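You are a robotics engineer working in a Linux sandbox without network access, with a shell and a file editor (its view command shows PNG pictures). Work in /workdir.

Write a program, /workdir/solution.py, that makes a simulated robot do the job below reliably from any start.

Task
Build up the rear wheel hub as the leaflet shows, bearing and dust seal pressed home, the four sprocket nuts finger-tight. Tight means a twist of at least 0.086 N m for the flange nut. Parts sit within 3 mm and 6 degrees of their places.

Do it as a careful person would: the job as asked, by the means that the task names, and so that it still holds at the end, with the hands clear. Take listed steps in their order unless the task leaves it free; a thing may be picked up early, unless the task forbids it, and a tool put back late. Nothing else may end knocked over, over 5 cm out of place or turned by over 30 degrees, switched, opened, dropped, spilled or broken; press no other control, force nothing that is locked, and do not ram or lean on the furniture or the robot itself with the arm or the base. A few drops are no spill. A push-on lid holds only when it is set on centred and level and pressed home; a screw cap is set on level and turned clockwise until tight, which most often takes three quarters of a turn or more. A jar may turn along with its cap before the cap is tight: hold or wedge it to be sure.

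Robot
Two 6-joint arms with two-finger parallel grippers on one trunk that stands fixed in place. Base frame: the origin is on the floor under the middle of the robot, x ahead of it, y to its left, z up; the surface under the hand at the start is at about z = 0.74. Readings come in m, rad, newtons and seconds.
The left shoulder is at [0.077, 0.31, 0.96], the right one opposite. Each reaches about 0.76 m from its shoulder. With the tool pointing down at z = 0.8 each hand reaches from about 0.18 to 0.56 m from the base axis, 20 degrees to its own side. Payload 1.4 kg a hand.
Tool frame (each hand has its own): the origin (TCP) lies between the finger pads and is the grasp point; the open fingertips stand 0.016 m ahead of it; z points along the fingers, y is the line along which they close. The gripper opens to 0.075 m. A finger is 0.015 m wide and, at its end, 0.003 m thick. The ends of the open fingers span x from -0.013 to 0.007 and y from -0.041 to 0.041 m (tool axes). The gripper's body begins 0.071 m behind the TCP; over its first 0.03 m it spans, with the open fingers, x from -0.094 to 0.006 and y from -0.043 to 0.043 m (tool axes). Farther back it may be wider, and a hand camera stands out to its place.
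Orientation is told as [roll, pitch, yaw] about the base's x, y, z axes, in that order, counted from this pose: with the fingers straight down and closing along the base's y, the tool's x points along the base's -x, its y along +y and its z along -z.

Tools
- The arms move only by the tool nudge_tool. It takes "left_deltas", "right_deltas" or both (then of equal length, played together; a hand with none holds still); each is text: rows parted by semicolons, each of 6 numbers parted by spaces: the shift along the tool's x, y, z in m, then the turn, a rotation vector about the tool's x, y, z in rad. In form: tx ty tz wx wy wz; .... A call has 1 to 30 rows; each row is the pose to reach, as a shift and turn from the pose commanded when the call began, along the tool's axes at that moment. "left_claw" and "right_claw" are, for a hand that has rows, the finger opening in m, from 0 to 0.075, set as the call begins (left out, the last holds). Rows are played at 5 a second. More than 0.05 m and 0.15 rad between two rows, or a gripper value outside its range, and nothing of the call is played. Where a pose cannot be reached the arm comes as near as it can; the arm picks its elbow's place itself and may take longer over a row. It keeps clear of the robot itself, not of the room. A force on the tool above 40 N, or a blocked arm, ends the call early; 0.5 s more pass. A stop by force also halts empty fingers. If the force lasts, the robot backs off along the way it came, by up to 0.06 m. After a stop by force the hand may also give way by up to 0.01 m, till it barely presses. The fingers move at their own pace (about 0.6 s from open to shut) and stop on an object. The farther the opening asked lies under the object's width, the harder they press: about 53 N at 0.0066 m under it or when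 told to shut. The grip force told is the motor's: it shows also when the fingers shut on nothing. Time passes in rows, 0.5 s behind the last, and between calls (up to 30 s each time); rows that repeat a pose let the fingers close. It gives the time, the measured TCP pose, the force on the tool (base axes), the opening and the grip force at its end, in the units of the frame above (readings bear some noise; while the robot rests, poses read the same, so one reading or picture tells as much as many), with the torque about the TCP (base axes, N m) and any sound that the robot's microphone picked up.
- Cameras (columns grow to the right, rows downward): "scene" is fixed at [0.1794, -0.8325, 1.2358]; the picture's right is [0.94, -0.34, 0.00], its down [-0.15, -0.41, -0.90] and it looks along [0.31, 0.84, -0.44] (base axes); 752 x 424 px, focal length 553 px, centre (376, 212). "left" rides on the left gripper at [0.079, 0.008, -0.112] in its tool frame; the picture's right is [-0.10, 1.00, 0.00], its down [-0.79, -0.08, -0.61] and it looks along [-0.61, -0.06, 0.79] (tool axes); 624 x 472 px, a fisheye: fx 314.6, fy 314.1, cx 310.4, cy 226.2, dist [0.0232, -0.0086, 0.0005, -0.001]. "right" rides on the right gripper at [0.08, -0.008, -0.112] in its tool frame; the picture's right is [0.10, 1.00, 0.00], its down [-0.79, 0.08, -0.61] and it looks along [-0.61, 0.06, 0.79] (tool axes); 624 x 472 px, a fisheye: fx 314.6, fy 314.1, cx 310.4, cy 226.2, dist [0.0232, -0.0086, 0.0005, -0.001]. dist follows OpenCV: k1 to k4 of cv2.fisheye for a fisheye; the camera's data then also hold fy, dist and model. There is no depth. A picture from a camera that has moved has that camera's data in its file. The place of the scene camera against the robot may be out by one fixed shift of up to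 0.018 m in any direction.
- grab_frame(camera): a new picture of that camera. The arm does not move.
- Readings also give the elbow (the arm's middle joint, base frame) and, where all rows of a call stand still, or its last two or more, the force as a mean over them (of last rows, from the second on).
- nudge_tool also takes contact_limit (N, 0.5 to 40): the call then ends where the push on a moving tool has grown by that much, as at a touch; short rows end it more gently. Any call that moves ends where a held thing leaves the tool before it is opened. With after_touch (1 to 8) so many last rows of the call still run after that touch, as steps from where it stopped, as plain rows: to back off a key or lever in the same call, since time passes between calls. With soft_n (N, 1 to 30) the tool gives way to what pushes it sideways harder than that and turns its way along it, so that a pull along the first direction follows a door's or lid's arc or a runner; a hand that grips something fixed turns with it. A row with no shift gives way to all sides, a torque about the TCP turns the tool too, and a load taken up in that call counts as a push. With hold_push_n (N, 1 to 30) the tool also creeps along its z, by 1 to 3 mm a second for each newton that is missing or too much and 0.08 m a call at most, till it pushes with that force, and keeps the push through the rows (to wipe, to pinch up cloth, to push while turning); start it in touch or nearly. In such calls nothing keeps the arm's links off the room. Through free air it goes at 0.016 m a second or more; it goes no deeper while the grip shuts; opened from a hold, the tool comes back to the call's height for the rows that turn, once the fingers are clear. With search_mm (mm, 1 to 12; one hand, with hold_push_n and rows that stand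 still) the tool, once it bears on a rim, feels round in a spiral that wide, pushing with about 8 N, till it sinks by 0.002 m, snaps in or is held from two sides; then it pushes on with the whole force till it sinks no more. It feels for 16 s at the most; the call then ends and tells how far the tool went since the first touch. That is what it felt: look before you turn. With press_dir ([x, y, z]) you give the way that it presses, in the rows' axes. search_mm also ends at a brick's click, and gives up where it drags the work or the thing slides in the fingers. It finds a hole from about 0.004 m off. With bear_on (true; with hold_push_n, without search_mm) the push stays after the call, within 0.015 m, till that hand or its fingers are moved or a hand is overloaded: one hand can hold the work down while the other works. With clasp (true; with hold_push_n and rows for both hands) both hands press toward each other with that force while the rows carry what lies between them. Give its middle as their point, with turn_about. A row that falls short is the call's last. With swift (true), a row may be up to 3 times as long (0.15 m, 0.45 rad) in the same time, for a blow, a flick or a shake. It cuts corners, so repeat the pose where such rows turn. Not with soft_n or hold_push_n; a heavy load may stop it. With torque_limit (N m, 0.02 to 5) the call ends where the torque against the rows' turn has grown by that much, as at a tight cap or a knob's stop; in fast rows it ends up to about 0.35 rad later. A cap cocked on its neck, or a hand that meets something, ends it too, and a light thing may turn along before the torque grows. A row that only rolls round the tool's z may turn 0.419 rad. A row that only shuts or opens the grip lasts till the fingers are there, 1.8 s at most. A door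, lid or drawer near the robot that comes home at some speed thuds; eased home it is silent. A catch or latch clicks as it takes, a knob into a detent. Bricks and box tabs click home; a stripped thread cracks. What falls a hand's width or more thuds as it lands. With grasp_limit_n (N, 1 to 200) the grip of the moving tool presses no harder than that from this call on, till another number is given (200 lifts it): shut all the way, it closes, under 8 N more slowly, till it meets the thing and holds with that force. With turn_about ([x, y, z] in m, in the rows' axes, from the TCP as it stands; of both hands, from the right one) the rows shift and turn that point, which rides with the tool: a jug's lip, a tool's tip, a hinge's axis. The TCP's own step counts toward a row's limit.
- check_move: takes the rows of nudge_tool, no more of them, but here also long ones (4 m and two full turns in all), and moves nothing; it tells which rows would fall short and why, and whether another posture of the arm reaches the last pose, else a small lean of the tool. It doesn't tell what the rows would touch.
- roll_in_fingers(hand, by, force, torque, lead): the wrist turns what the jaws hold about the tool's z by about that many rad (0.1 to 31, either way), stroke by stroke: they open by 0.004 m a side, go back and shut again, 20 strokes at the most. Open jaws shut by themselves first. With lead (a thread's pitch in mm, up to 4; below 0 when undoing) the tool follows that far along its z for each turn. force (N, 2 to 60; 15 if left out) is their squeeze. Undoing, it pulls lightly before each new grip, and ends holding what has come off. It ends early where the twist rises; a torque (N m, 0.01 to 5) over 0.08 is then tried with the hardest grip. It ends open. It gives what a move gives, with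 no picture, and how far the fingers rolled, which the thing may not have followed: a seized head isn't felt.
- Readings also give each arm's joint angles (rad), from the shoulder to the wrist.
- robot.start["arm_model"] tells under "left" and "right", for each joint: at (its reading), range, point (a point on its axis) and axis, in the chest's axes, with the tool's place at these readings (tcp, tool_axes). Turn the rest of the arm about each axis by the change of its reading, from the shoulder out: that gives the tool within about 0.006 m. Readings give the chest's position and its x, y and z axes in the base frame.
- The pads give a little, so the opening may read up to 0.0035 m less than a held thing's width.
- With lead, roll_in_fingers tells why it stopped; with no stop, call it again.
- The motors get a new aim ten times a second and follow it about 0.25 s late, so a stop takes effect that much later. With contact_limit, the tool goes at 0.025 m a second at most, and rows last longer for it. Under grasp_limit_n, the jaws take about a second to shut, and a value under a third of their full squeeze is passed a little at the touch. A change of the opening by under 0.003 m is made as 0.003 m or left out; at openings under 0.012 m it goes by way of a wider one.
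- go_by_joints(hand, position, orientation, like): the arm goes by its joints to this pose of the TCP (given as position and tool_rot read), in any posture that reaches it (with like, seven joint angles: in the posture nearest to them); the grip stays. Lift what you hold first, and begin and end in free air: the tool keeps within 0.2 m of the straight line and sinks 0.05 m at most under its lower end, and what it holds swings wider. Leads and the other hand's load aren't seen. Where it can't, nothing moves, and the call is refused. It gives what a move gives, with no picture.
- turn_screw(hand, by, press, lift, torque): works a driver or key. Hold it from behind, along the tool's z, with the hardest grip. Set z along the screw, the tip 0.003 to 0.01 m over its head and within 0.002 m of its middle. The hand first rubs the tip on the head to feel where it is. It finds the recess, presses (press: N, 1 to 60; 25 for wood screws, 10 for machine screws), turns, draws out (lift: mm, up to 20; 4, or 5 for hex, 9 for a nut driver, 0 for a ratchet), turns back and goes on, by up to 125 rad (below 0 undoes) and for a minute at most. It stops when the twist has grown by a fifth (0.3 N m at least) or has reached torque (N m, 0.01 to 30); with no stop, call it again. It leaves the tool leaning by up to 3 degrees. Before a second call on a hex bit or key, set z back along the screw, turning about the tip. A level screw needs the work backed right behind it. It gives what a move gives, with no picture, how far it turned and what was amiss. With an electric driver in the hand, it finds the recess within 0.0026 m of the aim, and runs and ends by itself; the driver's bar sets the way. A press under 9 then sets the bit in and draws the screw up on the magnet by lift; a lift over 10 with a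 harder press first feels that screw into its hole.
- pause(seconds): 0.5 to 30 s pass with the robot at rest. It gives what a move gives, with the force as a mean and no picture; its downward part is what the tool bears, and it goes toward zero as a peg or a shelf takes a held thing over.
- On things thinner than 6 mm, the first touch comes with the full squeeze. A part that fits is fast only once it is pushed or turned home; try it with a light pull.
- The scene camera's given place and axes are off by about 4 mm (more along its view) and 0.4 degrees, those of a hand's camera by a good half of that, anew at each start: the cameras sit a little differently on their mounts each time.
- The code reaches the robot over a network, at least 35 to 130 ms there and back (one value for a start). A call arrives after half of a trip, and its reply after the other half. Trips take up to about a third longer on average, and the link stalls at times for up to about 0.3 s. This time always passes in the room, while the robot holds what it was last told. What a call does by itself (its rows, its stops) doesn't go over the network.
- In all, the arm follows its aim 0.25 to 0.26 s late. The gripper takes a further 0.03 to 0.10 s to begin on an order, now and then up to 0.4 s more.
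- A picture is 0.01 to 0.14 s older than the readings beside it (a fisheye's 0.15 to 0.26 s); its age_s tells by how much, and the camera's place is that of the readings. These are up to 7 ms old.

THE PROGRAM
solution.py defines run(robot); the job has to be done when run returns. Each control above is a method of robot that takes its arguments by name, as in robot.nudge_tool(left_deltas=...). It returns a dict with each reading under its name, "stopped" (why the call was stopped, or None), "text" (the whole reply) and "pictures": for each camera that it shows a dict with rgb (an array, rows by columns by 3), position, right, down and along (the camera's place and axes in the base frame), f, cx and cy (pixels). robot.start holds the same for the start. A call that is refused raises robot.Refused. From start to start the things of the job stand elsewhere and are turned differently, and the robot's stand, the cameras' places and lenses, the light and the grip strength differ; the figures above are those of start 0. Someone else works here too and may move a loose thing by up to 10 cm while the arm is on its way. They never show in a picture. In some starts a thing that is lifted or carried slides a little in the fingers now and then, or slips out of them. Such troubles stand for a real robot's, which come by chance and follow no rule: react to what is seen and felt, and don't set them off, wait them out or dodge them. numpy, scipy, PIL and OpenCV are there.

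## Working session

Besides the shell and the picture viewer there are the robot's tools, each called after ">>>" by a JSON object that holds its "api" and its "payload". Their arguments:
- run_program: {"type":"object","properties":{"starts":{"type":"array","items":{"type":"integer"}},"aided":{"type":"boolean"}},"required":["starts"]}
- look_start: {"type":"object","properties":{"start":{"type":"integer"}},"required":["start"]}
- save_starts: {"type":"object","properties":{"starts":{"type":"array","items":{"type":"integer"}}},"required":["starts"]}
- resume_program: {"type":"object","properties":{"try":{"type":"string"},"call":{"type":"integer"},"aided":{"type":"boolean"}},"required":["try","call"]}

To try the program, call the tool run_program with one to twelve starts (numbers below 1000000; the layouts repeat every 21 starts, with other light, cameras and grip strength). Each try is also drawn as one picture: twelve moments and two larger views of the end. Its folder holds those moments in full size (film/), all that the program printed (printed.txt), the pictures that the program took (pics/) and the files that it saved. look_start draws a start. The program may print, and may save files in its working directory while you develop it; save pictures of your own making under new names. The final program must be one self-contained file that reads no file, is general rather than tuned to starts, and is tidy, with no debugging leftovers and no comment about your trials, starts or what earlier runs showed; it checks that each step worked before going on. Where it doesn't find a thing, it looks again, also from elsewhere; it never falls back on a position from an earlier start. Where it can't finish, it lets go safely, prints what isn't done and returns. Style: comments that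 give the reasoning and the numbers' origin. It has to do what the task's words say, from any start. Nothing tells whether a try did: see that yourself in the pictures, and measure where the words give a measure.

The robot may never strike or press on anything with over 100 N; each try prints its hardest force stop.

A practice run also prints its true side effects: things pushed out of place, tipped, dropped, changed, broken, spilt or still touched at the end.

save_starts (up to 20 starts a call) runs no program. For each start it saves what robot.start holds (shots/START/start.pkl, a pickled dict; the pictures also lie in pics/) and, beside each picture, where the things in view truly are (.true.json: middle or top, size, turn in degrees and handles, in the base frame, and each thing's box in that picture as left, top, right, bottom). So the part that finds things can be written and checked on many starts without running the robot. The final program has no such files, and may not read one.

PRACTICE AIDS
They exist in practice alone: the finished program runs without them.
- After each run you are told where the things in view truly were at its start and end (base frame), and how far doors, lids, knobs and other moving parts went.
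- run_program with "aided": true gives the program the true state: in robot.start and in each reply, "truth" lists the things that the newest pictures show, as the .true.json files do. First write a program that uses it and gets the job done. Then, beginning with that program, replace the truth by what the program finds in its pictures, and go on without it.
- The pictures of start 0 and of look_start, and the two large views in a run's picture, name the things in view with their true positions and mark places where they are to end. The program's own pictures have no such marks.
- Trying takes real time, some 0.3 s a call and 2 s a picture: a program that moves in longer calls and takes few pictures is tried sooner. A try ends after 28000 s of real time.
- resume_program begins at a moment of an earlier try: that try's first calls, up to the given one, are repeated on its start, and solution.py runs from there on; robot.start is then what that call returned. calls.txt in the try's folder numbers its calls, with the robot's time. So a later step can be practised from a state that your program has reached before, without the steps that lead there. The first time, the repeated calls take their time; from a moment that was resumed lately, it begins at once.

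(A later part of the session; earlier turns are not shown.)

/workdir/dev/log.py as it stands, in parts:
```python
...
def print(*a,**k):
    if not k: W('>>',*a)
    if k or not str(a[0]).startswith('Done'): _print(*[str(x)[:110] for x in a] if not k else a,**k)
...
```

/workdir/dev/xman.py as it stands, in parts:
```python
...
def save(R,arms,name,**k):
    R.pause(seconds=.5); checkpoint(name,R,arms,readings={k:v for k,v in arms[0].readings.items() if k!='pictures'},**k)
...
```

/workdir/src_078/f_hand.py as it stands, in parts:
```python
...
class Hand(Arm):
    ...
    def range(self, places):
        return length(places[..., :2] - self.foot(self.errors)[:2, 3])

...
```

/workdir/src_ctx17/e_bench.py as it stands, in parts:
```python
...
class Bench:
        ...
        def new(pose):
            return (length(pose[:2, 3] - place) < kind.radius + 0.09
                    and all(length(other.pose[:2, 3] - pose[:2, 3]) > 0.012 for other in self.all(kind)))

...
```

>>> {"api": "run_program", "payload": {"starts": [273,274,275,276,277,278,279,280,281,282,283,272]}}

```text
start 273: the program ran to its end; ended at 2114 s after 981 calls; force stops 0; side effects: none; picture: runs/079_start273/film.png
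truly, at the start (base frame, m): rear wheel hub middle [0.508, -0.075, 0.771], turned -90.0 degrees; black distance tube middle [0.596, 0.179, 0.757], turned 103.0 degrees; rubber damper middle [0.36, -0.022, 0.751], turned 45.0 degrees; rubber damper middle [0.44, 0.303, 0.751], turned -37.0 degrees; rubber damper middle [0.588, 0.266, 0.751], turned -96.0 degrees; rubber damper middle [0.492, 0.192, 0.751], turned 77.0 degrees; sprocket carrier middle [0.383, -0.255, 0.761], turned -160.0 degrees; chain sprocket middle [0.574, -0.279, 0.752], turned -68.0 degrees; silver axle collar middle [0.619, -0.077, 0.751], turned 1.0 degrees; wheel bearing middle [0.407, 0.089, 0.746], turned 108.0 degrees; green dust seal middle [0.534, 0.118, 0.744], turned -27.0 degrees; flange nut middle [0.623, -0.032, 0.746], turned 98.0 degrees; flange nut middle [0.401, -0.134, 0.746], turned 1.0 degrees; flange nut middle [0.663, -0.138, 0.746], turned 136.0 degrees; flange nut middle [0.443, -0.374, 0.746], turned -75.0 degrees
truly, at the end (base frame, m): rear wheel hub middle [0.36, -0.013, 0.771], turned -87.0 degrees; sprocket carrier middle [0.36, -0.013, 0.806], turned -178.0 degrees; chain sprocket middle [0.359, -0.013, 0.813], turned -89.0 degrees; silver axle collar middle [0.359, -0.013, 0.826], turned 18.0 degrees; wheel bearing middle [0.36, -0.013, 0.796], turned 35.0 degrees; green dust seal middle [0.36, -0.013, 0.819], turned -114.0 degrees; flange nut middle [0.327, 0.018, 0.822], turned -172.0 degrees; flange nut middle [0.39, 0.02, 0.822], turned 62.0 degrees; flange nut middle [0.392, -0.044, 0.822], turned -124.0 degrees; flange nut middle [0.329, -0.046, 0.822], turned 0.0 degrees
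Done: finding the parts
Setback: the damper isn't where it was
Done: drawing the hub near
Done: distance tube
Done: bearing
Done: damper 1
Done: damper 2
Done: damper 3
Done: damper 4
Done: carrier
Done: sprocket
Done: nut 1
Done: nut 2
Done: nut 3
Setback: the nut has to be taken another way
Done: nut 4
Done: dust seal
Done: bearing still fast
Done: collar
Done: bearing fast at the end
The hub is built up.

start 274: the program ran to its end; ended at 1925 s after 920 calls; force stops 0; side effects: none; picture: runs/079_start274/film.png
truly, at the start (base frame, m): rear wheel hub middle [0.521, 0.033, 0.771], turned -78.0 degrees; black distance tube middle [0.593, 0.425, 0.757], turned -112.0 degrees; rubber damper middle [0.681, 0.281, 0.751], turned 113.0 degrees; rubber damper middle [0.461, 0.378, 0.751], turned -100.0 degrees; rubber damper middle [0.574, 0.218, 0.751], turned -31.0 degrees; rubber damper middle [0.379, 0.303, 0.751], turned 126.0 degrees; sprocket carrier middle [0.553, -0.446, 0.761], turned -38.0 degrees; chain sprocket middle [0.572, -0.225, 0.752], turned -65.0 degrees; silver axle collar middle [0.646, 0.121, 0.751], turned 52.0 degrees; wheel bearing middle [0.345, -0.14, 0.746], turned 74.0 degrees; green dust seal middle [0.385, 0.142, 0.744], turned -129.0 degrees; flange nut middle [0.422, -0.252, 0.746], turned -15.0 degrees; flange nut middle [0.411, -0.344, 0.746], turned -28.0 degrees; flange nut middle [0.393, -0.145, 0.746], turned 106.0 degrees; flange nut middle [0.367, -0.293, 0.746], turned 66.0 degrees
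truly, at the end (base frame, m): rear wheel hub middle [0.385, -0.028, 0.771], turned -78.0 degrees; sprocket carrier middle [0.385, -0.029, 0.806], turned -79.0 degrees; chain sprocket middle [0.385, -0.03, 0.813], turned 12.0 degrees; silver axle collar middle [0.385, -0.029, 0.826], turned -9.0 degrees; green dust seal middle [0.385, -0.029, 0.819], turned -125.0 degrees; flange nut middle [0.41, 0.008, 0.822], turned 62.0 degrees; flange nut middle [0.36, -0.067, 0.822], turned 59.0 degrees; flange nut middle [0.422, -0.054, 0.822], turned -126.0 degrees; flange nut middle [0.347, -0.005, 0.822], turned -173.0 degrees
Done: finding the parts
Done: drawing the hub near
Done: distance tube
Done: bearing
Done: damper 1
Done: damper 2
Done: damper 3
Done: damper 4
Done: carrier
Done: sprocket
Done: nut 1
Done: nut 2
Done: nut 3
Done: nut 4
Done: dust seal
Done: bearing still fast
Done: collar
Done: bearing fast at the end
The hub is built up.

start 275: the program ran to its end; ended at 2509 s after 1241 calls; force stops 0; side effects: none; picture: runs/079_start275/film.png
truly, at the start (base frame, m): rear wheel hub middle [0.55, -0.037, 0.771], turned 75.0 degrees; black distance tube middle [0.425, -0.118, 0.757], turned -39.0 degrees; rubber damper middle [0.539, 0.143, 0.751], turned -64.0 degrees; rubber damper middle [0.408, 0.24, 0.751], turned -116.0 degrees; rubber damper middle [0.71, 0.139, 0.751], turned -166.0 degrees; rubber damper middle [0.612, 0.241, 0.751], turned 137.0 degrees; sprocket carrier middle [0.485, -0.26, 0.761], turned -86.0 degrees; chain sprocket middle [0.654, -0.28, 0.752], turned -77.0 degrees; silver axle collar middle [0.623, 0.109, 0.751], turned 10.0 degrees; wheel bearing middle [0.434, 0.122, 0.746], turned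 176.0 degrees; green dust seal middle [0.399, -0.036, 0.744], turned 143.0 degrees; flange nut middle [0.703, -0.476, 0.746], turned -3.0 degrees; flange nut middle [0.506, -0.432, 0.746], turned 85.0 degrees; flange nut middle [0.491, -0.533, 0.746], turned 161.0 degrees; flange nut middle [0.391, -0.178, 0.746], turned 130.0 degrees
truly, at the end (base frame, m): rear wheel hub middle [0.413, -0.07, 0.771], turned 73.0 degrees; sprocket carrier middle [0.413, -0.069, 0.806], turned -17.0 degrees; chain sprocket middle [0.412, -0.068, 0.813], turned -107.0 degrees; silver axle collar middle [0.412, -0.068, 0.826], turned 7.0 degrees; green dust seal middle [0.413, -0.069, 0.819], turned 124.0 degrees; flange nut middle [0.453, -0.048, 0.822], turned 119.0 degrees; flange nut middle [0.392, -0.029, 0.822], turned -176.0 degrees; flange nut middle [0.434, -0.108, 0.822], turned -7.0 degrees; flange nut middle [0.373, -0.089, 0.822], turned -65.0 degrees
Done: finding the parts
Done: drawing the hub near
Done: distance tube
Done: bearing
Done: damper 1
Setback: the damper isn't where it was
Done: damper 2
Done: damper 3
Setback: the damper slipped out of the fingers
Done: damper 4
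Done: carrier
Done: sprocket
Setback: the nut doesn't go in
Done: nut 1
Done: nut 2
Setback: the nut has to be taken another way
Done: nut 3
Done: nut 4
Done: dust seal
Done: bearing still fast
Done: collar
Done: bearing fast at the end
The hub is built up.

start 276: the program ran to its end; ended at 2406 s after 1172 calls; force stops 0; side effects: none; picture: runs/079_start276/film.png
truly, at the start (base frame, m): rear wheel hub middle [0.648, 0.052, 0.771], turned -172.0 degrees; black distance tube middle [0.511, 0.258, 0.757], turned 60.0 degrees; rubber damper middle [0.687, 0.421, 0.751], turned 26.0 degrees; rubber damper middle [0.513, 0.17, 0.751], turned 8.0 degrees; rubber damper middle [0.606, 0.227, 0.751], turned -144.0 degrees; rubber damper middle [0.556, 0.368, 0.751], turned 145.0 degrees; sprocket carrier middle [0.468, -0.155, 0.761], turned 86.0 degrees; chain sprocket middle [0.663, -0.239, 0.75], turned -74.0 degrees; silver axle collar middle [0.743, 0.25, 0.751], turned 21.0 degrees; wheel bearing middle [0.475, 0.077, 0.746], turned -12.0 degrees; green dust seal middle [0.441, 0.205, 0.744], turned 75.0 degrees; flange nut middle [0.528, -0.248, 0.746], turned 128.0 degrees; flange nut middle [0.464, 0.018, 0.746], turned -167.0 degrees; flange nut middle [0.762, 0.066, 0.746], turned 103.0 degrees; flange nut middle [0.535, -0.349, 0.746], turned -96.0 degrees
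truly, at the end (base frame, m): rear wheel hub middle [0.454, -0.181, 0.771], turned -174.0 degrees; sprocket carrier middle [0.454, -0.181, 0.806], turned 5.0 degrees; chain sprocket middle [0.454, -0.181, 0.813], turned 96.0 degrees; silver axle collar middle [0.453, -0.181, 0.826], turned -95.0 degrees; green dust seal middle [0.454, -0.181, 0.819], turned -35.0 degrees; flange nut middle [0.419, -0.152, 0.822], turned -148.0 degrees; flange nut middle [0.424, -0.216, 0.822], turned -30.0 degrees; flange nut middle [0.488, -0.21, 0.822], turned 150.0 degrees; flange nut middle [0.483, -0.147, 0.822], turned 41.0 degrees
Done: finding the parts
Done: drawing the hub near
Done: distance tube
Done: bearing
Done: damper 1
Done: damper 2
Done: damper 3
Setback: the damper has to be taken another way
Done: damper 4
Done: carrier
Setback: the fingers don't get round the sprocket
Setback: the sprocket slipped out of the fingers
Done: sprocket
Done: nut 1
Done: nut 2
Setback: the nut isn't where it was
Done: nut 3
Done: nut 4
Done: dust seal
Done: bearing still fast
Done: collar
Done: bearing fast at the end
The hub is built up.

start 277: the program ran to its end; ended at 2162 s after 1039 calls; force stops 0; side effects: none; picture: runs/079_start277/film.png
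truly, at the start (base frame, m): rear wheel hub middle [0.498, -0.128, 0.771], turned -83.0 degrees; black distance tube middle [0.56, -0.011, 0.757], turned 131.0 degrees; rubber damper middle [0.681, 0.054, 0.751], turned 24.0 degrees; rubber damper middle [0.449, 0.233, 0.751], turned 157.0 degrees; rubber damper middle [0.67, -0.111, 0.751], turned 142.0 degrees; rubber damper middle [0.576, 0.207, 0.751], turned -44.0 degrees; sprocket carrier middle [0.439, -0.311, 0.761], turned 23.0 degrees; chain sprocket middle [0.653, -0.325, 0.752], turned -70.0 degrees; silver axle collar middle [0.693, -0.03, 0.751], turned 147.0 degrees; wheel bearing middle [0.532, 0.289, 0.746], turned 48.0 degrees; green dust seal middle [0.453, 0.093, 0.744], turned -22.0 degrees; flange nut middle [0.37, -0.084, 0.746], turned 70.0 degrees; flange nut middle [0.505, -0.449, 0.746], turned -74.0 degrees; flange nut middle [0.486, -0.533, 0.746], turned 67.0 degrees; flange nut middle [0.504, -0.568, 0.746], turned -82.0 degrees
truly, at the end (base frame, m): rear wheel hub middle [0.433, -0.158, 0.771], turned -84.0 degrees; sprocket carrier middle [0.432, -0.158, 0.806], turned 5.0 degrees; chain sprocket middle [0.432, -0.158, 0.813], turned 5.0 degrees; silver axle collar middle [0.432, -0.158, 0.826], turned 155.0 degrees; green dust seal middle [0.432, -0.158, 0.819], turned -26.0 degrees; flange nut middle [0.467, -0.187, 0.822], turned 34.0 degrees; flange nut middle [0.461, -0.124, 0.822], turned -15.0 degrees; flange nut middle [0.403, -0.193, 0.822], turned 94.0 degrees; flange nut middle [0.398, -0.13, 0.822], turned -80.0 degrees
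Done: finding the parts
Done: drawing the hub near
Done: distance tube
Done: bearing
Done: damper 1
Done: damper 2
Done: damper 3
Done: damper 4
Done: carrier
Done: sprocket
Done: nut 1
Done: nut 2
Done: nut 3
Done: nut 4
Done: dust seal
Done: bearing still fast
Done: collar
Done: bearing fast at the end
The hub is built up.

start 278: the program ran to its end; ended at 2137 s after 1045 calls; force stops 0; side effects: none; picture: runs/079_start278/film.png
truly, at the start (base frame, m): rear wheel hub middle [0.563, 0.045, 0.771], turned -100.0 degrees; black distance tube middle [0.474, 0.208, 0.757], turned 139.0 degrees; rubber damper middle [0.624, 0.205, 0.751], turned 102.0 degrees; rubber damper middle [0.406, 0.164, 0.751], turned 101.0 degrees; rubber damper middle [0.696, 0.095, 0.751], turned 26.0 degrees; rubber damper middle [0.6, 0.433, 0.751], turned -124.0 degrees; sprocket carrier middle [0.479, -0.159, 0.761], turned -100.0 degrees; chain sprocket middle [0.658, -0.178, 0.752], turned -76.0 degrees; silver axle collar middle [0.738, 0.333, 0.751], turned 35.0 degrees; wheel bearing middle [0.431, -0.049, 0.746], turned 113.0 degrees; green dust seal middle [0.396, 0.058, 0.744], turned 120.0 degrees; flange nut middle [0.375, -0.26, 0.746], turned 37.0 degrees; flange nut middle [0.5, -0.335, 0.746], turned -115.0 degrees; flange nut middle [0.464, -0.252, 0.746], turned 73.0 degrees; flange nut middle [0.425, -0.265, 0.746], turned -15.0 degrees
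truly, at the end (base frame, m): rear wheel hub middle [0.419, -0.083, 0.771], turned -99.0 degrees; sprocket carrier middle [0.42, -0.082, 0.806], turned -100.0 degrees; chain sprocket middle [0.42, -0.083, 0.813], turned -100.0 degrees; silver axle collar middle [0.419, -0.082, 0.826], turned -5.0 degrees; green dust seal middle [0.42, -0.082, 0.819], turned 80.0 degrees; flange nut middle [0.393, -0.046, 0.822], turned 117.0 degrees; flange nut middle [0.383, -0.109, 0.822], turned -11.0 degrees; flange nut middle [0.456, -0.056, 0.822], turned 171.0 degrees; flange nut middle [0.446, -0.119, 0.822], turned 44.0 degrees
Done: finding the parts
Done: drawing the hub near
Done: distance tube
Done: bearing
Done: damper 1
Done: damper 2
Setback: the damper isn't where it was
Done: damper 3
Done: damper 4
Done: carrier
Setback: the sprocket slipped out of the fingers
Setback: the sprocket slipped out of the fingers
Done: sprocket
Done: nut 1
Done: nut 2
Done: nut 3
Done: nut 4
Done: dust seal
Done: bearing still fast
Done: collar
Done: bearing fast at the end
The hub is built up.

start 279: the program ran to its end; ended at 2129 s after 1058 calls; force stops 0; side effects: none; picture: runs/079_start279/film.png
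truly, at the start (base frame, m): rear wheel hub middle [0.583, -0.114, 0.771], turned -94.0 degrees; black distance tube middle [0.366, -0.111, 0.757], turned 47.0 degrees; rubber damper middle [0.45, -0.005, 0.751], turned -163.0 degrees; rubber damper middle [0.428, 0.191, 0.751], turned -27.0 degrees; rubber damper middle [0.565, 0.26, 0.751], turned -85.0 degrees; rubber damper middle [0.668, 0.102, 0.751], turned -152.0 degrees; sprocket carrier middle [0.414, -0.286, 0.761], turned -80.0 degrees; chain sprocket middle [0.653, -0.325, 0.752], turned -70.0 degrees; silver axle collar middle [0.578, 0.096, 0.751], turned -24.0 degrees; wheel bearing middle [0.404, -0.175, 0.746], turned 101.0 degrees; green dust seal middle [0.548, -0.311, 0.744], turned -120.0 degrees; flange nut middle [0.482, -0.427, 0.746], turned -109.0 degrees; flange nut middle [0.402, -0.561, 0.746], turned 136.0 degrees; flange nut middle [0.657, -0.467, 0.746], turned -170.0 degrees; flange nut middle [0.434, -0.389, 0.746], turned 2.0 degrees
truly, at the end (base frame, m): rear wheel hub middle [0.418, -0.13, 0.771], turned -94.0 degrees; sprocket carrier middle [0.418, -0.13, 0.806], turned -96.0 degrees; chain sprocket middle [0.419, -0.13, 0.813], turned 84.0 degrees; silver axle collar middle [0.418, -0.13, 0.826], turned -89.0 degrees; green dust seal middle [0.418, -0.13, 0.819], turned -151.0 degrees; flange nut middle [0.383, -0.159, 0.822], turned -17.0 degrees; flange nut middle [0.447, -0.165, 0.822], turned -139.0 degrees; flange nut middle [0.453, -0.102, 0.822], turned -70.0 degrees; flange nut middle [0.39, -0.095, 0.822], turned 109.0 degrees
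Done: finding the parts
Done: drawing the hub near
Done: distance tube
Done: bearing
Done: damper 1
Done: damper 2
Done: damper 3
Setback: the damper isn't where it was
Done: damper 4
Done: carrier
Setback: the sprocket slipped out of the fingers
Setback: the sprocket slipped out of the fingers
Done: sprocket
Done: nut 1
Done: nut 2
Done: nut 3
Done: nut 4
Done: dust seal
Done: bearing still fast
Done: collar
Done: bearing fast at the end
The hub is built up.

start 280: the program ran to its end; ended at 1909 s after 914 calls; force stops 0; side effects: none; picture: runs/079_start280/film.png
truly, at the start (base frame, m): rear wheel hub middle [0.456, 0.002, 0.771], turned -49.0 degrees; black distance tube middle [0.651, 0.215, 0.757], turned 11.0 degrees; rubber damper middle [0.426, 0.172, 0.751], turned -13.0 degrees; rubber damper middle [0.524, 0.166, 0.751], turned -96.0 degrees; rubber damper middle [0.413, 0.34, 0.751], turned -56.0 degrees; rubber damper middle [0.53, 0.293, 0.751], turned 18.0 degrees; sprocket carrier middle [0.419, -0.186, 0.761], turned -91.0 degrees; chain sprocket middle [0.601, -0.227, 0.752], turned -74.0 degrees; silver axle collar middle [0.341, 0.247, 0.751], turned 116.0 degrees; wheel bearing middle [0.344, 0.165, 0.746], turned 66.0 degrees; green dust seal middle [0.638, -0.009, 0.744], turned 171.0 degrees; flange nut middle [0.309, -0.195, 0.746], turned -132.0 degrees; flange nut middle [0.489, -0.393, 0.746], turned 112.0 degrees; flange nut middle [0.669, -0.372, 0.746], turned 69.0 degrees; flange nut middle [0.491, -0.345, 0.746], turned -158.0 degrees
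truly, at the end (base frame, m): rear wheel hub middle [0.378, -0.03, 0.771], turned -53.0 degrees; sprocket carrier middle [0.377, -0.031, 0.806], turned -54.0 degrees; chain sprocket middle [0.376, -0.031, 0.813], turned 36.0 degrees; silver axle collar middle [0.377, -0.03, 0.826], turned 46.0 degrees; green dust seal middle [0.377, -0.031, 0.819], turned 126.0 degrees; flange nut middle [0.37, -0.075, 0.822], turned -130.0 degrees; flange nut middle [0.332, -0.024, 0.822], turned -116.0 degrees; flange nut middle [0.421, -0.037, 0.822], turned 174.0 degrees; flange nut middle [0.384, 0.014, 0.822], turned -58.0 degrees
Done: finding the parts
Done: drawing the hub near
Setback: the tube isn't where it was
Done: distance tube
Done: bearing
Done: damper 1
Done: damper 2
Done: damper 3
Done: damper 4
Done: carrier
Done: sprocket
Done: nut 1
Done: nut 2
Done: nut 3
Done: nut 4
Done: dust seal
Done: bearing still fast
Done: collar
Done: bearing fast at the end
The hub is built up.

start 281: the program ran to its end; ended at 2268 s after 1108 calls; force stops 0; side effects: none; picture: runs/079_start281/film.png
truly, at the start (base frame, m): rear wheel hub middle [0.408, 0.049, 0.771], turned 76.0 degrees; black distance tube middle [0.423, 0.186, 0.757], turned 95.0 degrees; rubber damper middle [0.599, 0.015, 0.751], turned 154.0 degrees; rubber damper middle [0.515, 0.297, 0.751], turned -38.0 degrees; rubber damper middle [0.401, 0.263, 0.751], turned -138.0 degrees; rubber damper middle [0.432, 0.401, 0.751], turned 84.0 degrees; sprocket carrier middle [0.405, -0.147, 0.761], turned -116.0 degrees; chain sprocket middle [0.607, -0.18, 0.752], turned -76.0 degrees; silver axle collar middle [0.609, 0.217, 0.751], turned -43.0 degrees; wheel bearing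 middle [0.339, 0.361, 0.746], turned 94.0 degrees; green dust seal middle [0.559, 0.115, 0.744], turned -140.0 degrees; flange nut middle [0.581, -0.308, 0.746], turned 69.0 degrees; flange nut middle [0.337, -0.383, 0.746], turned 22.0 degrees; flange nut middle [0.529, 0.031, 0.746], turned -83.0 degrees; flange nut middle [0.515, -0.316, 0.746], turned -1.0 degrees
truly, at the end (base frame, m): rear wheel hub middle [0.37, -0.043, 0.771], turned 75.0 degrees; sprocket carrier middle [0.371, -0.042, 0.806], turned -106.0 degrees; chain sprocket middle [0.37, -0.043, 0.813], turned 74.0 degrees; silver axle collar middle [0.371, -0.042, 0.826], turned -74.0 degrees; green dust seal middle [0.371, -0.042, 0.819], turned 132.0 degrees; flange nut middle [0.41, -0.02, 0.822], turned 179.0 degrees; flange nut middle [0.349, -0.003, 0.822], turned 122.0 degrees; flange nut middle [0.331, -0.065, 0.822], turned -62.0 degrees; flange nut middle [0.393, -0.082, 0.822], turned 106.0 degrees
Done: finding the parts
Done: drawing the hub near
Done: distance tube
Done: bearing
Done: damper 1
Done: damper 2
Done: damper 3
Done: damper 4
Done: carrier
Done: sprocket
Done: nut 1
Done: nut 2
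Done: nut 3
Done: nut 4
Done: dust seal
Done: bearing still fast
Done: collar
Done: bearing fast at the end
The hub is built up.

start 282: the program ran to its end; ended at 2047 s after 936 calls; force stops 0; side effects: none; picture: runs/079_start282/film.png
truly, at the start (base frame, m): rear wheel hub middle [0.492, 0.044, 0.771], turned -77.0 degrees; black distance tube middle [0.5, 0.329, 0.757], turned -3.0 degrees; rubber damper middle [0.413, 0.34, 0.751], turned -30.0 degrees; rubber damper middle [0.511, 0.264, 0.751], turned 13.0 degrees; rubber damper middle [0.304, 0.1, 0.751], turned -17.0 degrees; rubber damper middle [0.589, 0.341, 0.751], turned -16.0 degrees; sprocket carrier middle [0.369, -0.232, 0.761], turned -2.0 degrees; chain sprocket middle [0.576, -0.163, 0.752], turned -71.0 degrees; silver axle collar middle [0.592, 0.162, 0.751], turned -18.0 degrees; wheel bearing middle [0.425, 0.22, 0.746], turned 38.0 degrees; green dust seal middle [0.632, 0.039, 0.744], turned 80.0 degrees; flange nut middle [0.352, -0.023, 0.746], turned 39.0 degrees; flange nut middle [0.493, -0.35, 0.746], turned 142.0 degrees; flange nut middle [0.393, -0.336, 0.746], turned -130.0 degrees; flange nut middle [0.413, -0.119, 0.746], turned -59.0 degrees
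truly, at the end (base frame, m): rear wheel hub middle [0.37, -0.05, 0.771], turned -76.0 degrees; sprocket carrier middle [0.37, -0.05, 0.806], turned 13.0 degrees; chain sprocket middle [0.369, -0.05, 0.813], turned -167.0 degrees; silver axle collar middle [0.369, -0.05, 0.826], turned -48.0 degrees; green dust seal middle [0.37, -0.05, 0.819], turned 21.0 degrees; flange nut middle [0.408, -0.074, 0.822], turned -6.0 degrees; flange nut middle [0.393, -0.012, 0.822], turned -120.0 degrees; flange nut middle [0.331, -0.026, 0.822], turned -55.0 degrees; flange nut middle [0.346, -0.088, 0.822], turned -6.0 degrees
Done: finding the parts
Done: drawing the hub near
Done: distance tube
Done: bearing
Done: damper 1
Done: damper 2
Done: damper 3
Done: damper 4
Done: carrier
Done: sprocket
Done: nut 1
Done: nut 2
Done: nut 3
Done: nut 4
Done: dust seal
Done: bearing still fast
Done: collar
Done: bearing fast at the end
The hub is built up.

start 283: the program ran to its end; ended at 2053 s after 947 calls; force stops 0; side effects: none; picture: runs/079_start283/film.png
truly, at the start (base frame, m): rear wheel hub middle [0.542, -0.06, 0.771], turned 41.0 degrees; black distance tube middle [0.428, 0.109, 0.757], turned 77.0 degrees; rubber damper middle [0.546, 0.214, 0.751], turned 106.0 degrees; rubber damper middle [0.36, 0.316, 0.751], turned -164.0 degrees; rubber damper middle [0.497, 0.113, 0.751], turned 130.0 degrees; rubber damper middle [0.653, 0.266, 0.751], turned -169.0 degrees; sprocket carrier middle [0.399, -0.262, 0.761], turned 166.0 degrees; chain sprocket middle [0.598, -0.271, 0.752], turned -70.0 degrees; silver axle collar middle [0.375, 0.135, 0.751], turned 44.0 degrees; wheel bearing middle [0.367, -0.127, 0.746], turned -58.0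 degrees; green dust seal middle [0.517, 0.334, 0.744], turned -63.0 degrees; flange nut middle [0.447, -0.473, 0.746], turned 53.0 degrees; flange nut middle [0.494, -0.415, 0.746], turned 69.0 degrees; flange nut middle [0.364, 0.005, 0.746], turned -97.0 degrees; flange nut middle [0.569, -0.47, 0.746], turned -3.0 degrees
truly, at the end (base frame, m): rear wheel hub middle [0.374, -0.095, 0.771], turned 40.0 degrees; sprocket carrier middle [0.373, -0.094, 0.806], turned -140.0 degrees; chain sprocket middle [0.373, -0.093, 0.813], turned -140.0 degrees; silver axle collar middle [0.373, -0.093, 0.826], turned -96.0 degrees; green dust seal middle [0.373, -0.094, 0.819], turned 133.0 degrees; flange nut middle [0.418, -0.098, 0.822], turned 174.0 degrees; flange nut middle [0.328, -0.09, 0.822], turned 176.0 degrees; flange nut middle [0.369, -0.138, 0.822], turned -134.0 degrees; flange nut middle [0.377, -0.049, 0.822], turned 120.0 degrees
Done: finding the parts
Done: drawing the hub near
Done: distance tube
Done: bearing
Done: damper 1
Done: damper 2
Done: damper 3
Done: damper 4
Done: carrier
Done: sprocket
Done: nut 1
Done: nut 2
Done: nut 3
Done: nut 4
Done: dust seal
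Done: bearing still fast
Done: collar
Done: bearing fast at the end
The hub is built up.

start 272: the program ran to its end; ended at 2013 s after 999 calls; force stops 0; side effects: none; picture: runs/079_start272/film.png
truly, at the start (base frame, m): rear wheel hub middle [0.614, -0.008, 0.771], turned 69.0 degrees; black distance tube middle [0.478, -0.083, 0.757], turned 156.0 degrees; rubber damper middle [0.655, 0.203, 0.751], turned -167.0 degrees; rubber damper middle [0.646, 0.323, 0.751], turned 47.0 degrees; rubber damper middle [0.501, 0.177, 0.751], turned 73.0 degrees; rubber damper middle [0.511, 0.261, 0.751], turned -137.0 degrees; sprocket carrier middle [0.434, -0.176, 0.761], turned -96.0 degrees; chain sprocket middle [0.653, -0.225, 0.752], turned -70.0 degrees; silver axle collar middle [0.458, 0.095, 0.751], turned 143.0 degrees; wheel bearing middle [0.375, -0.043, 0.746], turned 73.0 degrees; green dust seal middle [0.428, 0.03, 0.744], turned -137.0 degrees; flange nut middle [0.426, -0.026, 0.746], turned -112.0 degrees; flange nut middle [0.517, -0.37, 0.746], turned -18.0 degrees; flange nut middle [0.435, -0.435, 0.746], turned 52.0 degrees; flange nut middle [0.555, -0.404, 0.746], turned 73.0 degrees
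truly, at the end (base frame, m): rear wheel hub middle [0.429, -0.134, 0.771], turned 63.0 degrees; rubber damper middle [0.393, -0.145, 0.789], turned -162.0 degrees; rubber damper middle [0.464, -0.122, 0.789], turned 18.0 degrees; rubber damper middle [0.44, -0.17, 0.789], turned -73.0 degrees; sprocket carrier middle [0.428, -0.134, 0.806], turned -28.0 degrees; chain sprocket middle [0.427, -0.133, 0.813], turned -118.0 degrees; silver axle collar middle [0.427, -0.134, 0.826], turned 131.0 degrees; wheel bearing middle [0.429, -0.134, 0.796], turned 1.0 degrees; green dust seal middle [0.428, -0.134, 0.819], turned 155.0 degrees; flange nut middle [0.414, -0.091, 0.822], turned -129.0 degrees; flange nut middle [0.47, -0.12, 0.822], turned 42.0 degrees; flange nut middle [0.385, -0.147, 0.822], turned 161.0 degrees; flange nut middle [0.441, -0.176, 0.822], turned 37.0 degrees
Done: finding the parts
Setback: the hub isn't where it was
Done: drawing the hub near
Done: distance tube
Done: bearing
Done: damper 1
Done: damper 2
Done: damper 3
Done: damper 4
Done: carrier
Done: sprocket
Done: nut 1
Done: nut 2
Done: nut 3
Done: nut 4
Done: dust seal
Done: bearing still fast
Done: collar
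Done: bearing fast at the end
The hub is built up.
```

```bash
cd /workdir; ls runs/079_start272 runs/079_start272/film; cat runs/079_start272/printed.txt | tail -5; tail -5 runs/079_start272/calls.txt | cut -c1-200; python -c "
from PIL import Image
print(Image.open('runs/079_start272/film.png').size)"
```

```text
runs/079_start272:
calls.txt
film
film.png
pics
printed.txt
solution.py

runs/079_start272/film:
00_0s.png
01_57s.png
02_107s.png
03_215s.png
04_340s.png
05_466s.png
06_715s.png
07_935s.png
08_1162s.png
09_1432s.png
10_1677s.png
11_2013s.png
Done: dust seal
Done: bearing still fast
Done: collar
Done: bearing fast at the end
The hub is built up.
995 2004.2 s nudge_tool
996 2005.0 s nudge_tool
997 2007.2 s nudge_tool
998 2007.2 s grab_frame
999 2013.0 s nudge_tool
(1280, 1000)
```

View /workdir/runs/079_start272/film.png

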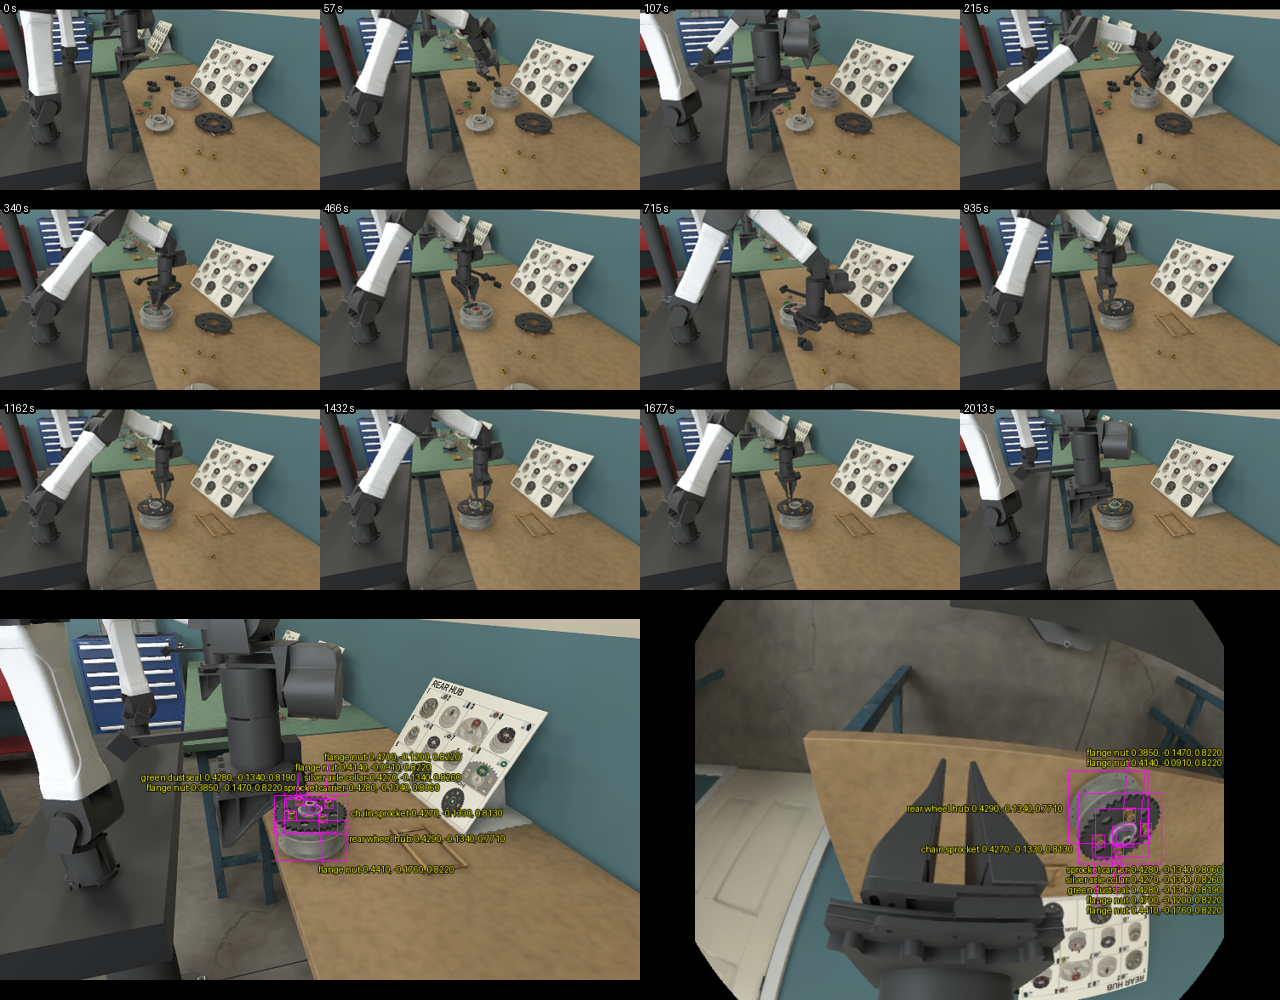

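```bash
cd /workdir; python - <<'E'
from PIL import Image, ImageDraw
import glob
S=Image.new('RGB',(4*376,3*260))
for i,s in enumerate(range(272,284)):
    im=Image.open(sorted(glob.glob(f'runs/079_start{s}/film/*'))[-1]).convert('RGB'); w,h=im.size
    im=im.crop((int(w*.2),int(h*.22),int(w*.85),h)).resize((376,260),Image.LANCZOS); ImageDraw.Draw(im).text((4,4),str(s),fill='yellow')
    S.paste(im,(i%4*376,i//4*260))
S.save('/tmp/ends079.png')
E
cat src/a_geometry.py src/b_shapes.py | grep -v '^ *LOG('
```

```text
"""Builds up the rear wheel hub as its leaflet shows.

The order is: distance tube, bearing, four dampers, carrier, sprocket, four nuts, dust seal, collar.

The arms are soft, and read their poses some degrees off. So they are first calibrated on the hub, and all fine work is
done by eye: a hand's camera sees the held part and the hub in one picture, and models of both are fitted to its edges.
Each step ends with a check: a height that is seen or felt, a push fit's snap, a nut's twist. A step that fails raises
a Setback, and is begun again from what is then seen.

Lengths are in metres, angles in radians and forces in newtons, unless MM, DEG or a comment says otherwise. The sizes
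of arms and hands come from the robot's description, those of the parts are measured on them. Tolerances follow from
the parts' play in their places, and from the 0.5 mm that a pixel covers at the fingertips.
"""
import collections
import contextlib
import functools
import itertools
import re

import cv2
import numpy as np
from scipy.optimize import differential_evolution
from scipy.spatial.transform import Rotation

MM = 1e-3
DEG = np.pi / 180
TABLE = 0.74                     # height of the bench; the arms are calibrated against it
UP = np.array([0.0, 0.0, 1.0])
DOWNWARD = np.diag([-1.0, 1.0, -1.0])    # the tool's axes at roll = pitch = yaw = 0


# ---------------------------------------------------------------- poses (4 x 4 matrices)

def rigid(rotation, position=(0, 0, 0)):
    pose = np.eye(4)
    pose[:3, :3], pose[:3, 3] = rotation, position
    return pose


def shift(x=0.0, y=0.0, z=0.0):
    return rigid(np.eye(3), (x, y, z))


def turn(x=0.0, y=0.0, z=0.0):
    return rigid(Rotation.from_rotvec([x, y, z]).as_matrix())


def upright(position, yaw=0.0):
    return shift(*position) @ turn(z=yaw)


def tool_pose(position, yaw, lean=0.0):
    """The fingers point down, swung forward by `lean` toward the heading `yaw`."""
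    return upright(position, yaw) @ turn(y=-lean) @ rigid(DOWNWARD)


def inverse(pose):
    return np.linalg.inv(pose)


def apply(pose, points):
    """Maps points by a pose, or a list of points by each of a stack of poses."""
    origin = pose[:3, 3] if pose.ndim == 2 else pose[..., None, :3, 3]
    return np.asarray(points) @ np.swapaxes(pose[..., :3, :3], -1, -2) + origin


def moved(pose, step):
    """The pose shifted by step[:3] and turned about its own origin by step[3:], in outer axes."""
    return rigid(turn(*step[3:])[:3, :3] @ pose[:3, :3], pose[:3, 3] + step[:3])


def offset(start, end):
    """The step with which `moved` takes start to end; also for stacks of poses."""
    rotation = end[..., :3, :3] @ np.swapaxes(start[..., :3, :3], -1, -2)
    return np.concatenate([end[..., :3, 3] - start[..., :3, 3], Rotation.from_matrix(rotation).as_rotvec()], -1)


def off_line(places, start, end):
    """How far places lie from the straight line between two points."""
    run = end - start
    along = np.clip(dot(places - start, run) / (dot(run, run) + 1e-9), 0, 1)
    return length(places - start - along[..., None] * run)


def heading(vector):
    return np.arctan2(vector[..., 1], vector[..., 0])


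def yaw_of(pose):
    return heading(pose[..., :3, 0])


def levelled(pose, z):
    return upright((*pose[:2, 3], z), yaw_of(pose))


def wrapped(angle, period=2 * np.pi):
    return (angle + period / 2) % period - period / 2


def length(vector):
    return np.linalg.norm(vector, axis=-1)


def dot(first, second):
    return (first * second).sum(axis=-1)


def spread(across, up, tilt, yaw):
    """Standard deviations of a pose, from millimetres and degrees."""
    return np.array([across * MM, across * MM, up * MM, tilt * DEG, tilt * DEG, yaw * DEG])


# ---------------------------------------------------------------- shapes
# Dimensions are in millimetres, measured on the parts; z counts from a part's foot.

def arc(radius, z, start=0.0, end=2 * np.pi, at=(0, 0)):
    """Points about 2 mm apart on a level arc, each with the step to the next one."""
    count = max(int(abs(end - start) * max(radius / 2, 3.5)), 2)
    angle = start + (end - start) * (np.arange(count) + 0.5) / count
    cos, sin, pace = np.cos(angle), np.sin(angle), radius * (end - start) / count
    return np.c_[at[0] + radius * cos, at[1] + radius * sin, np.full(count, z), -sin * pace, cos * pace, 0 * cos]


def line(start, end):
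    start, run = np.array(start, float), np.subtract(end, start)
    count = max(int(length(run) / 1.5), 2)
    return np.c_[start + run * (np.arange(count)[:, None] + 0.5) / count, np.tile(run / count, (count, 1))]


def mirrored(*edges):
    edges = np.vstack(edges)
    return np.vstack([edges, edges * [1, -1, 1, 1, -1, 1]])


def repeated(times, *edges):
    edges = np.vstack(edges).reshape(-1, 3)
    return np.vstack([apply(turn(z=2 * np.pi * k / times), edges).reshape(-1, 6) for k in range(times)])


def within(value, low, high):
    # The margin keeps an edge from being hidden by the faces that meet in it.
    return (value > low + 0.25) & (value < high - 0.25)


def rings(x, y, z, *sections):
    """Whether points lie in any of the rings (inner radius, outer radius, bottom, top)."""
    radius = np.hypot(x, y)
    return np.any([within(radius, a, b) & within(z, c, d) for a, b, c, d in sections], axis=0)


def folded(x, y):
    """Maps a shape with the symmetry of a square onto its first eighth."""
    return np.maximum(abs(x), abs(y)), np.minimum(abs(x), abs(y))


class Shape:
    """Sharp edges, upright cylinders (x, y, radius, bottom, top) and a test for `inside`, all at the pose `lie`."""

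    def __init__(self, edges, solid, barrels=(), lie=np.eye(4)):
        self.sharp, self.solid, self.barrels, self.lie = np.vstack(edges), solid, barrels, lie
        self.points = apply(lie, self.sharp[:, :3] * MM)
        self.radius, self.height = length(self.points[:, :2]).max(), self.points[:, 2].max()

    def set_on_bench(self, rotation):
        """The rotation, with the shift that centres the turned shape and has it touch the bench."""
        points = apply(rotation, self.points)
        low, high = points.min(axis=0), points.max(axis=0)
        return shift(*-(low + high)[:2] / 2, -low[2]) @ rotation

    def contains(self, points):
        return self.solid(*np.moveaxis(apply(inverse(self.lie), points) / MM, -1, 0))

    def outline(self, eye):
        """The sharp edges and, as seen from `eye`, the flanks of the cylinders."""
        edges = [self.sharp]
        for x, y, radius, low, high in self.barrels:
            toward = apply(inverse(self.lie), eye)[:2] / MM - (x, y)
            half = np.arccos(min(radius / length(toward), 1))
            for angle in heading(toward) + np.array([-half, half]):
                foot = x + radius * np.cos(angle), y + radius * np.sin(angle)
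                edges.append(line((*foot, low), (*foot, high)))
        edges = np.vstack(edges) * MM
        return np.c_[apply(self.lie, edges[:, :3]), edges[:, 3:] @ self.lie[:3, :3].T]


def fingers(opening):
    """Both fingers in the tool's frame: wedges with a straight front and a slanting back."""
    half = opening / MM / 2
    corners = [(6, half + 2.9, 16), (6, half + 7.64, -10.7), (6, half + 15.2, -29)]
    edges = mirrored(line(*corners[:2]), line(*corners[1:]), line((-6.45, half, 16), (-37.3, half + 1.33, -19)),
                     line((4, half, 16), (-5.5, half, 16)), line((6, half + 0.5, 16), (6, half + 2, 16)))
    return Shape([edges], lambda x, y, z: np.zeros(x.shape, bool))


def gripper(opening):
    """The fingers and the rail above them, a little oversize, as something that hides other things."""
    def solid(x, y, z):
        rise, out = 16 - z, abs(y) - opening / MM / 2
        thick = np.maximum(3.9 + 0.18 * rise, -2.4 + 0.42 * rise)
        finger = (rise > -0.7) & (x < 6.8) & (x > -7.5 - 0.95 * rise) & (out > -0.7) & (out < thick)
        return finger | ((rise > 74) & (x < 7) & (abs(y) < 65))
    return Shape([line((0, 0, -60), (0, 0, 16))], solid)


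def hub_solid(x, y, z):
    rib = (folded(x, y)[1] < 2.35) & rings(x, y, z, (19, 60, 0, 59.1))
    return rib | rings(x, y, z, (56.3, 60.5, 0, 62), (10, 60, 0, 37.8), (57, 72, 46.5, 50.3), (57, 72, 4, 8),
                       (18.9, 24, 0, 61.5), (10, 24, 0, 49.7))


HUB = Shape([arc(72, 50.3), arc(72, 46.5), arc(60.5, 62), arc(56.3, 62), arc(56.3, 37.8),
             arc(24, 61.5), arc(18.9, 61.5), arc(18.9, 49.7), arc(10, 49.7),
             repeated(4, mirrored(line((27, 2.6, 59.1), (54, 2.6, 59.1))))], hub_solid)

STUD = 45 / np.sqrt(2)
STUDS = [(STUD, STUD), (-STUD, STUD), (-STUD, -STUD), (STUD, -STUD)]


def carrier_solid(x, y, z):
    stud = rings(abs(x) - STUD, abs(y) - STUD, z, (-1, 4, 19, 40))
    return stud | rings(x, y, z, (5.9, 58, 18, 23.8), (20.1, 25.8, 19, 36.6), (5.9, 25, 19, 29.1))


CARRIER = Shape([arc(57.9, 23.8), arc(57.9, 18), arc(25.8, 36.6), arc(20.1, 36.6), arc(20.1, 29.1), arc(5.9, 29.1),
                 repeated(4, arc(2.9, 41, at=STUDS[0]))], carrier_solid, [(*at, 3.95, 24.5, 39.5) for at in STUDS])


def sprocket_solid(x, y, z):
    x, y = folded(x, y)
    return rings(x, y, z, (26.4, 71, 0, 6)) & (np.hypot(x - 50, y) > 9.1) & (np.hypot(x - STUD, y - STUD) > 4.6)


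SPROCKET = Shape([edge for z in (0, 6) for edge in (
    arc(26.4, z), repeated(4, arc(4.4, z, at=STUDS[0]), arc(8.9, z, at=(50, 0))))], sprocket_solid)

# The carrier with the sprocket on it, whose holes show the turn when nuts hide the studs.
CROWN = Shape([CARRIER.sharp, arc(26.4, 30.3), repeated(4, arc(8.9, 30.3, at=(50, 0)))],
              lambda x, y, z: carrier_solid(x, y, z) | sprocket_solid(x, y, z - 24.3), CARRIER.barrels)
# What is left to be seen of it once nuts and seal are on.
UNIT = Shape([arc(25.8, 36.6), arc(20.1, 36.6), arc(5.9, 29.1),
              repeated(4, arc(8.9, 30.3, at=(50, 0)), arc(4.1, 42.3, at=STUDS[0]))], CROWN.solid)

POCKET = 37.5                    # from the hub's axis to the middle of a damper in its pocket


def damper_shape(scale=1.0):
    """Two lobes on a thin bridge, curved about the axis of the hub that they fit; x runs through the slot."""
    inner, outer, slot, end, top = 24.7, 55.3, 4.55, 2.85, 22
    span = {r: (np.arcsin(slot / r), np.pi / 4 - np.arcsin(end / r)) for r in (inner, outer)}

    def corner(radius, which, z):
        return radius * np.cos(span[radius][which]), radius * np.sin(span[radius][which]), z

    edges = [line(corner(inner, 0, top), corner(outer, 0, top))]
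    for z in (0, top):
        edges += [arc(inner, z, *span[inner]), arc(outer, z, *span[outer]),
                  line(corner(inner, 1, z), corner(outer, 1, z))]
    edges += [line(corner(r, k, 3), corner(r, k, top)) for r in span for k in (0, 1)]

    def solid(x, y, z):
        x = x + POCKET
        between_ends, off_slot = (x - abs(y)) / np.sqrt(2) > end + 0.3, (abs(y) > slot + 0.3) | (z < 2)
        return rings(x, y, z, (inner, outer, 0, top)) & between_ends & off_slot

    middle = np.array([0, 0, top / 2, 0, 0, 0])
    return Shape([(mirrored(*edges) - [POCKET, 0, 0, 0, 0, 0] - middle) * scale + middle],
                 lambda x, y, z: solid(x / scale, y / scale, (z - top / 2) / scale + top / 2))


def bush(inner, outer, top, *marks):
    """A plain ring; `marks` are the radii of further circles on its top."""
    return Shape([arc(r, z) for r in (inner, outer) for z in (0, top)] + [arc(r, top) for r in marks],
                 lambda x, y, z: rings(x, y, z, (inner, outer, 0, top)), [(0, 0, outer, 0, top)])


def nut_solid(x, y, z):
    flat = np.hypot(x, y) * np.cos(wrapped(np.arctan2(y, x), np.pi / 3))
    return ((flat < 6.25) & rings(x, y, z, (4.1, 9, 0, 12))) | rings(x, y, z, (4.1, 8.6, 0, 1.2))


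DAMPER = damper_shape()
TUBE = bush(5.85, 9.45, 33.6)
BEARING = bush(5.85, 18.3, 12, 8.95, 15.25)
SEAL = bush(11.8, 19.6, 6.5)
COLLAR = bush(5.95, 11.2, 22)
NUT = Shape([arc(4.1, 12), arc(4.1, 0), arc(8.6, 0.5),
             repeated(6, line((6.5, -3, 12), (6.5, 3, 12)), line((6.5, 3.75, 3), (6.5, 3.75, 11)))], nut_solid)
```

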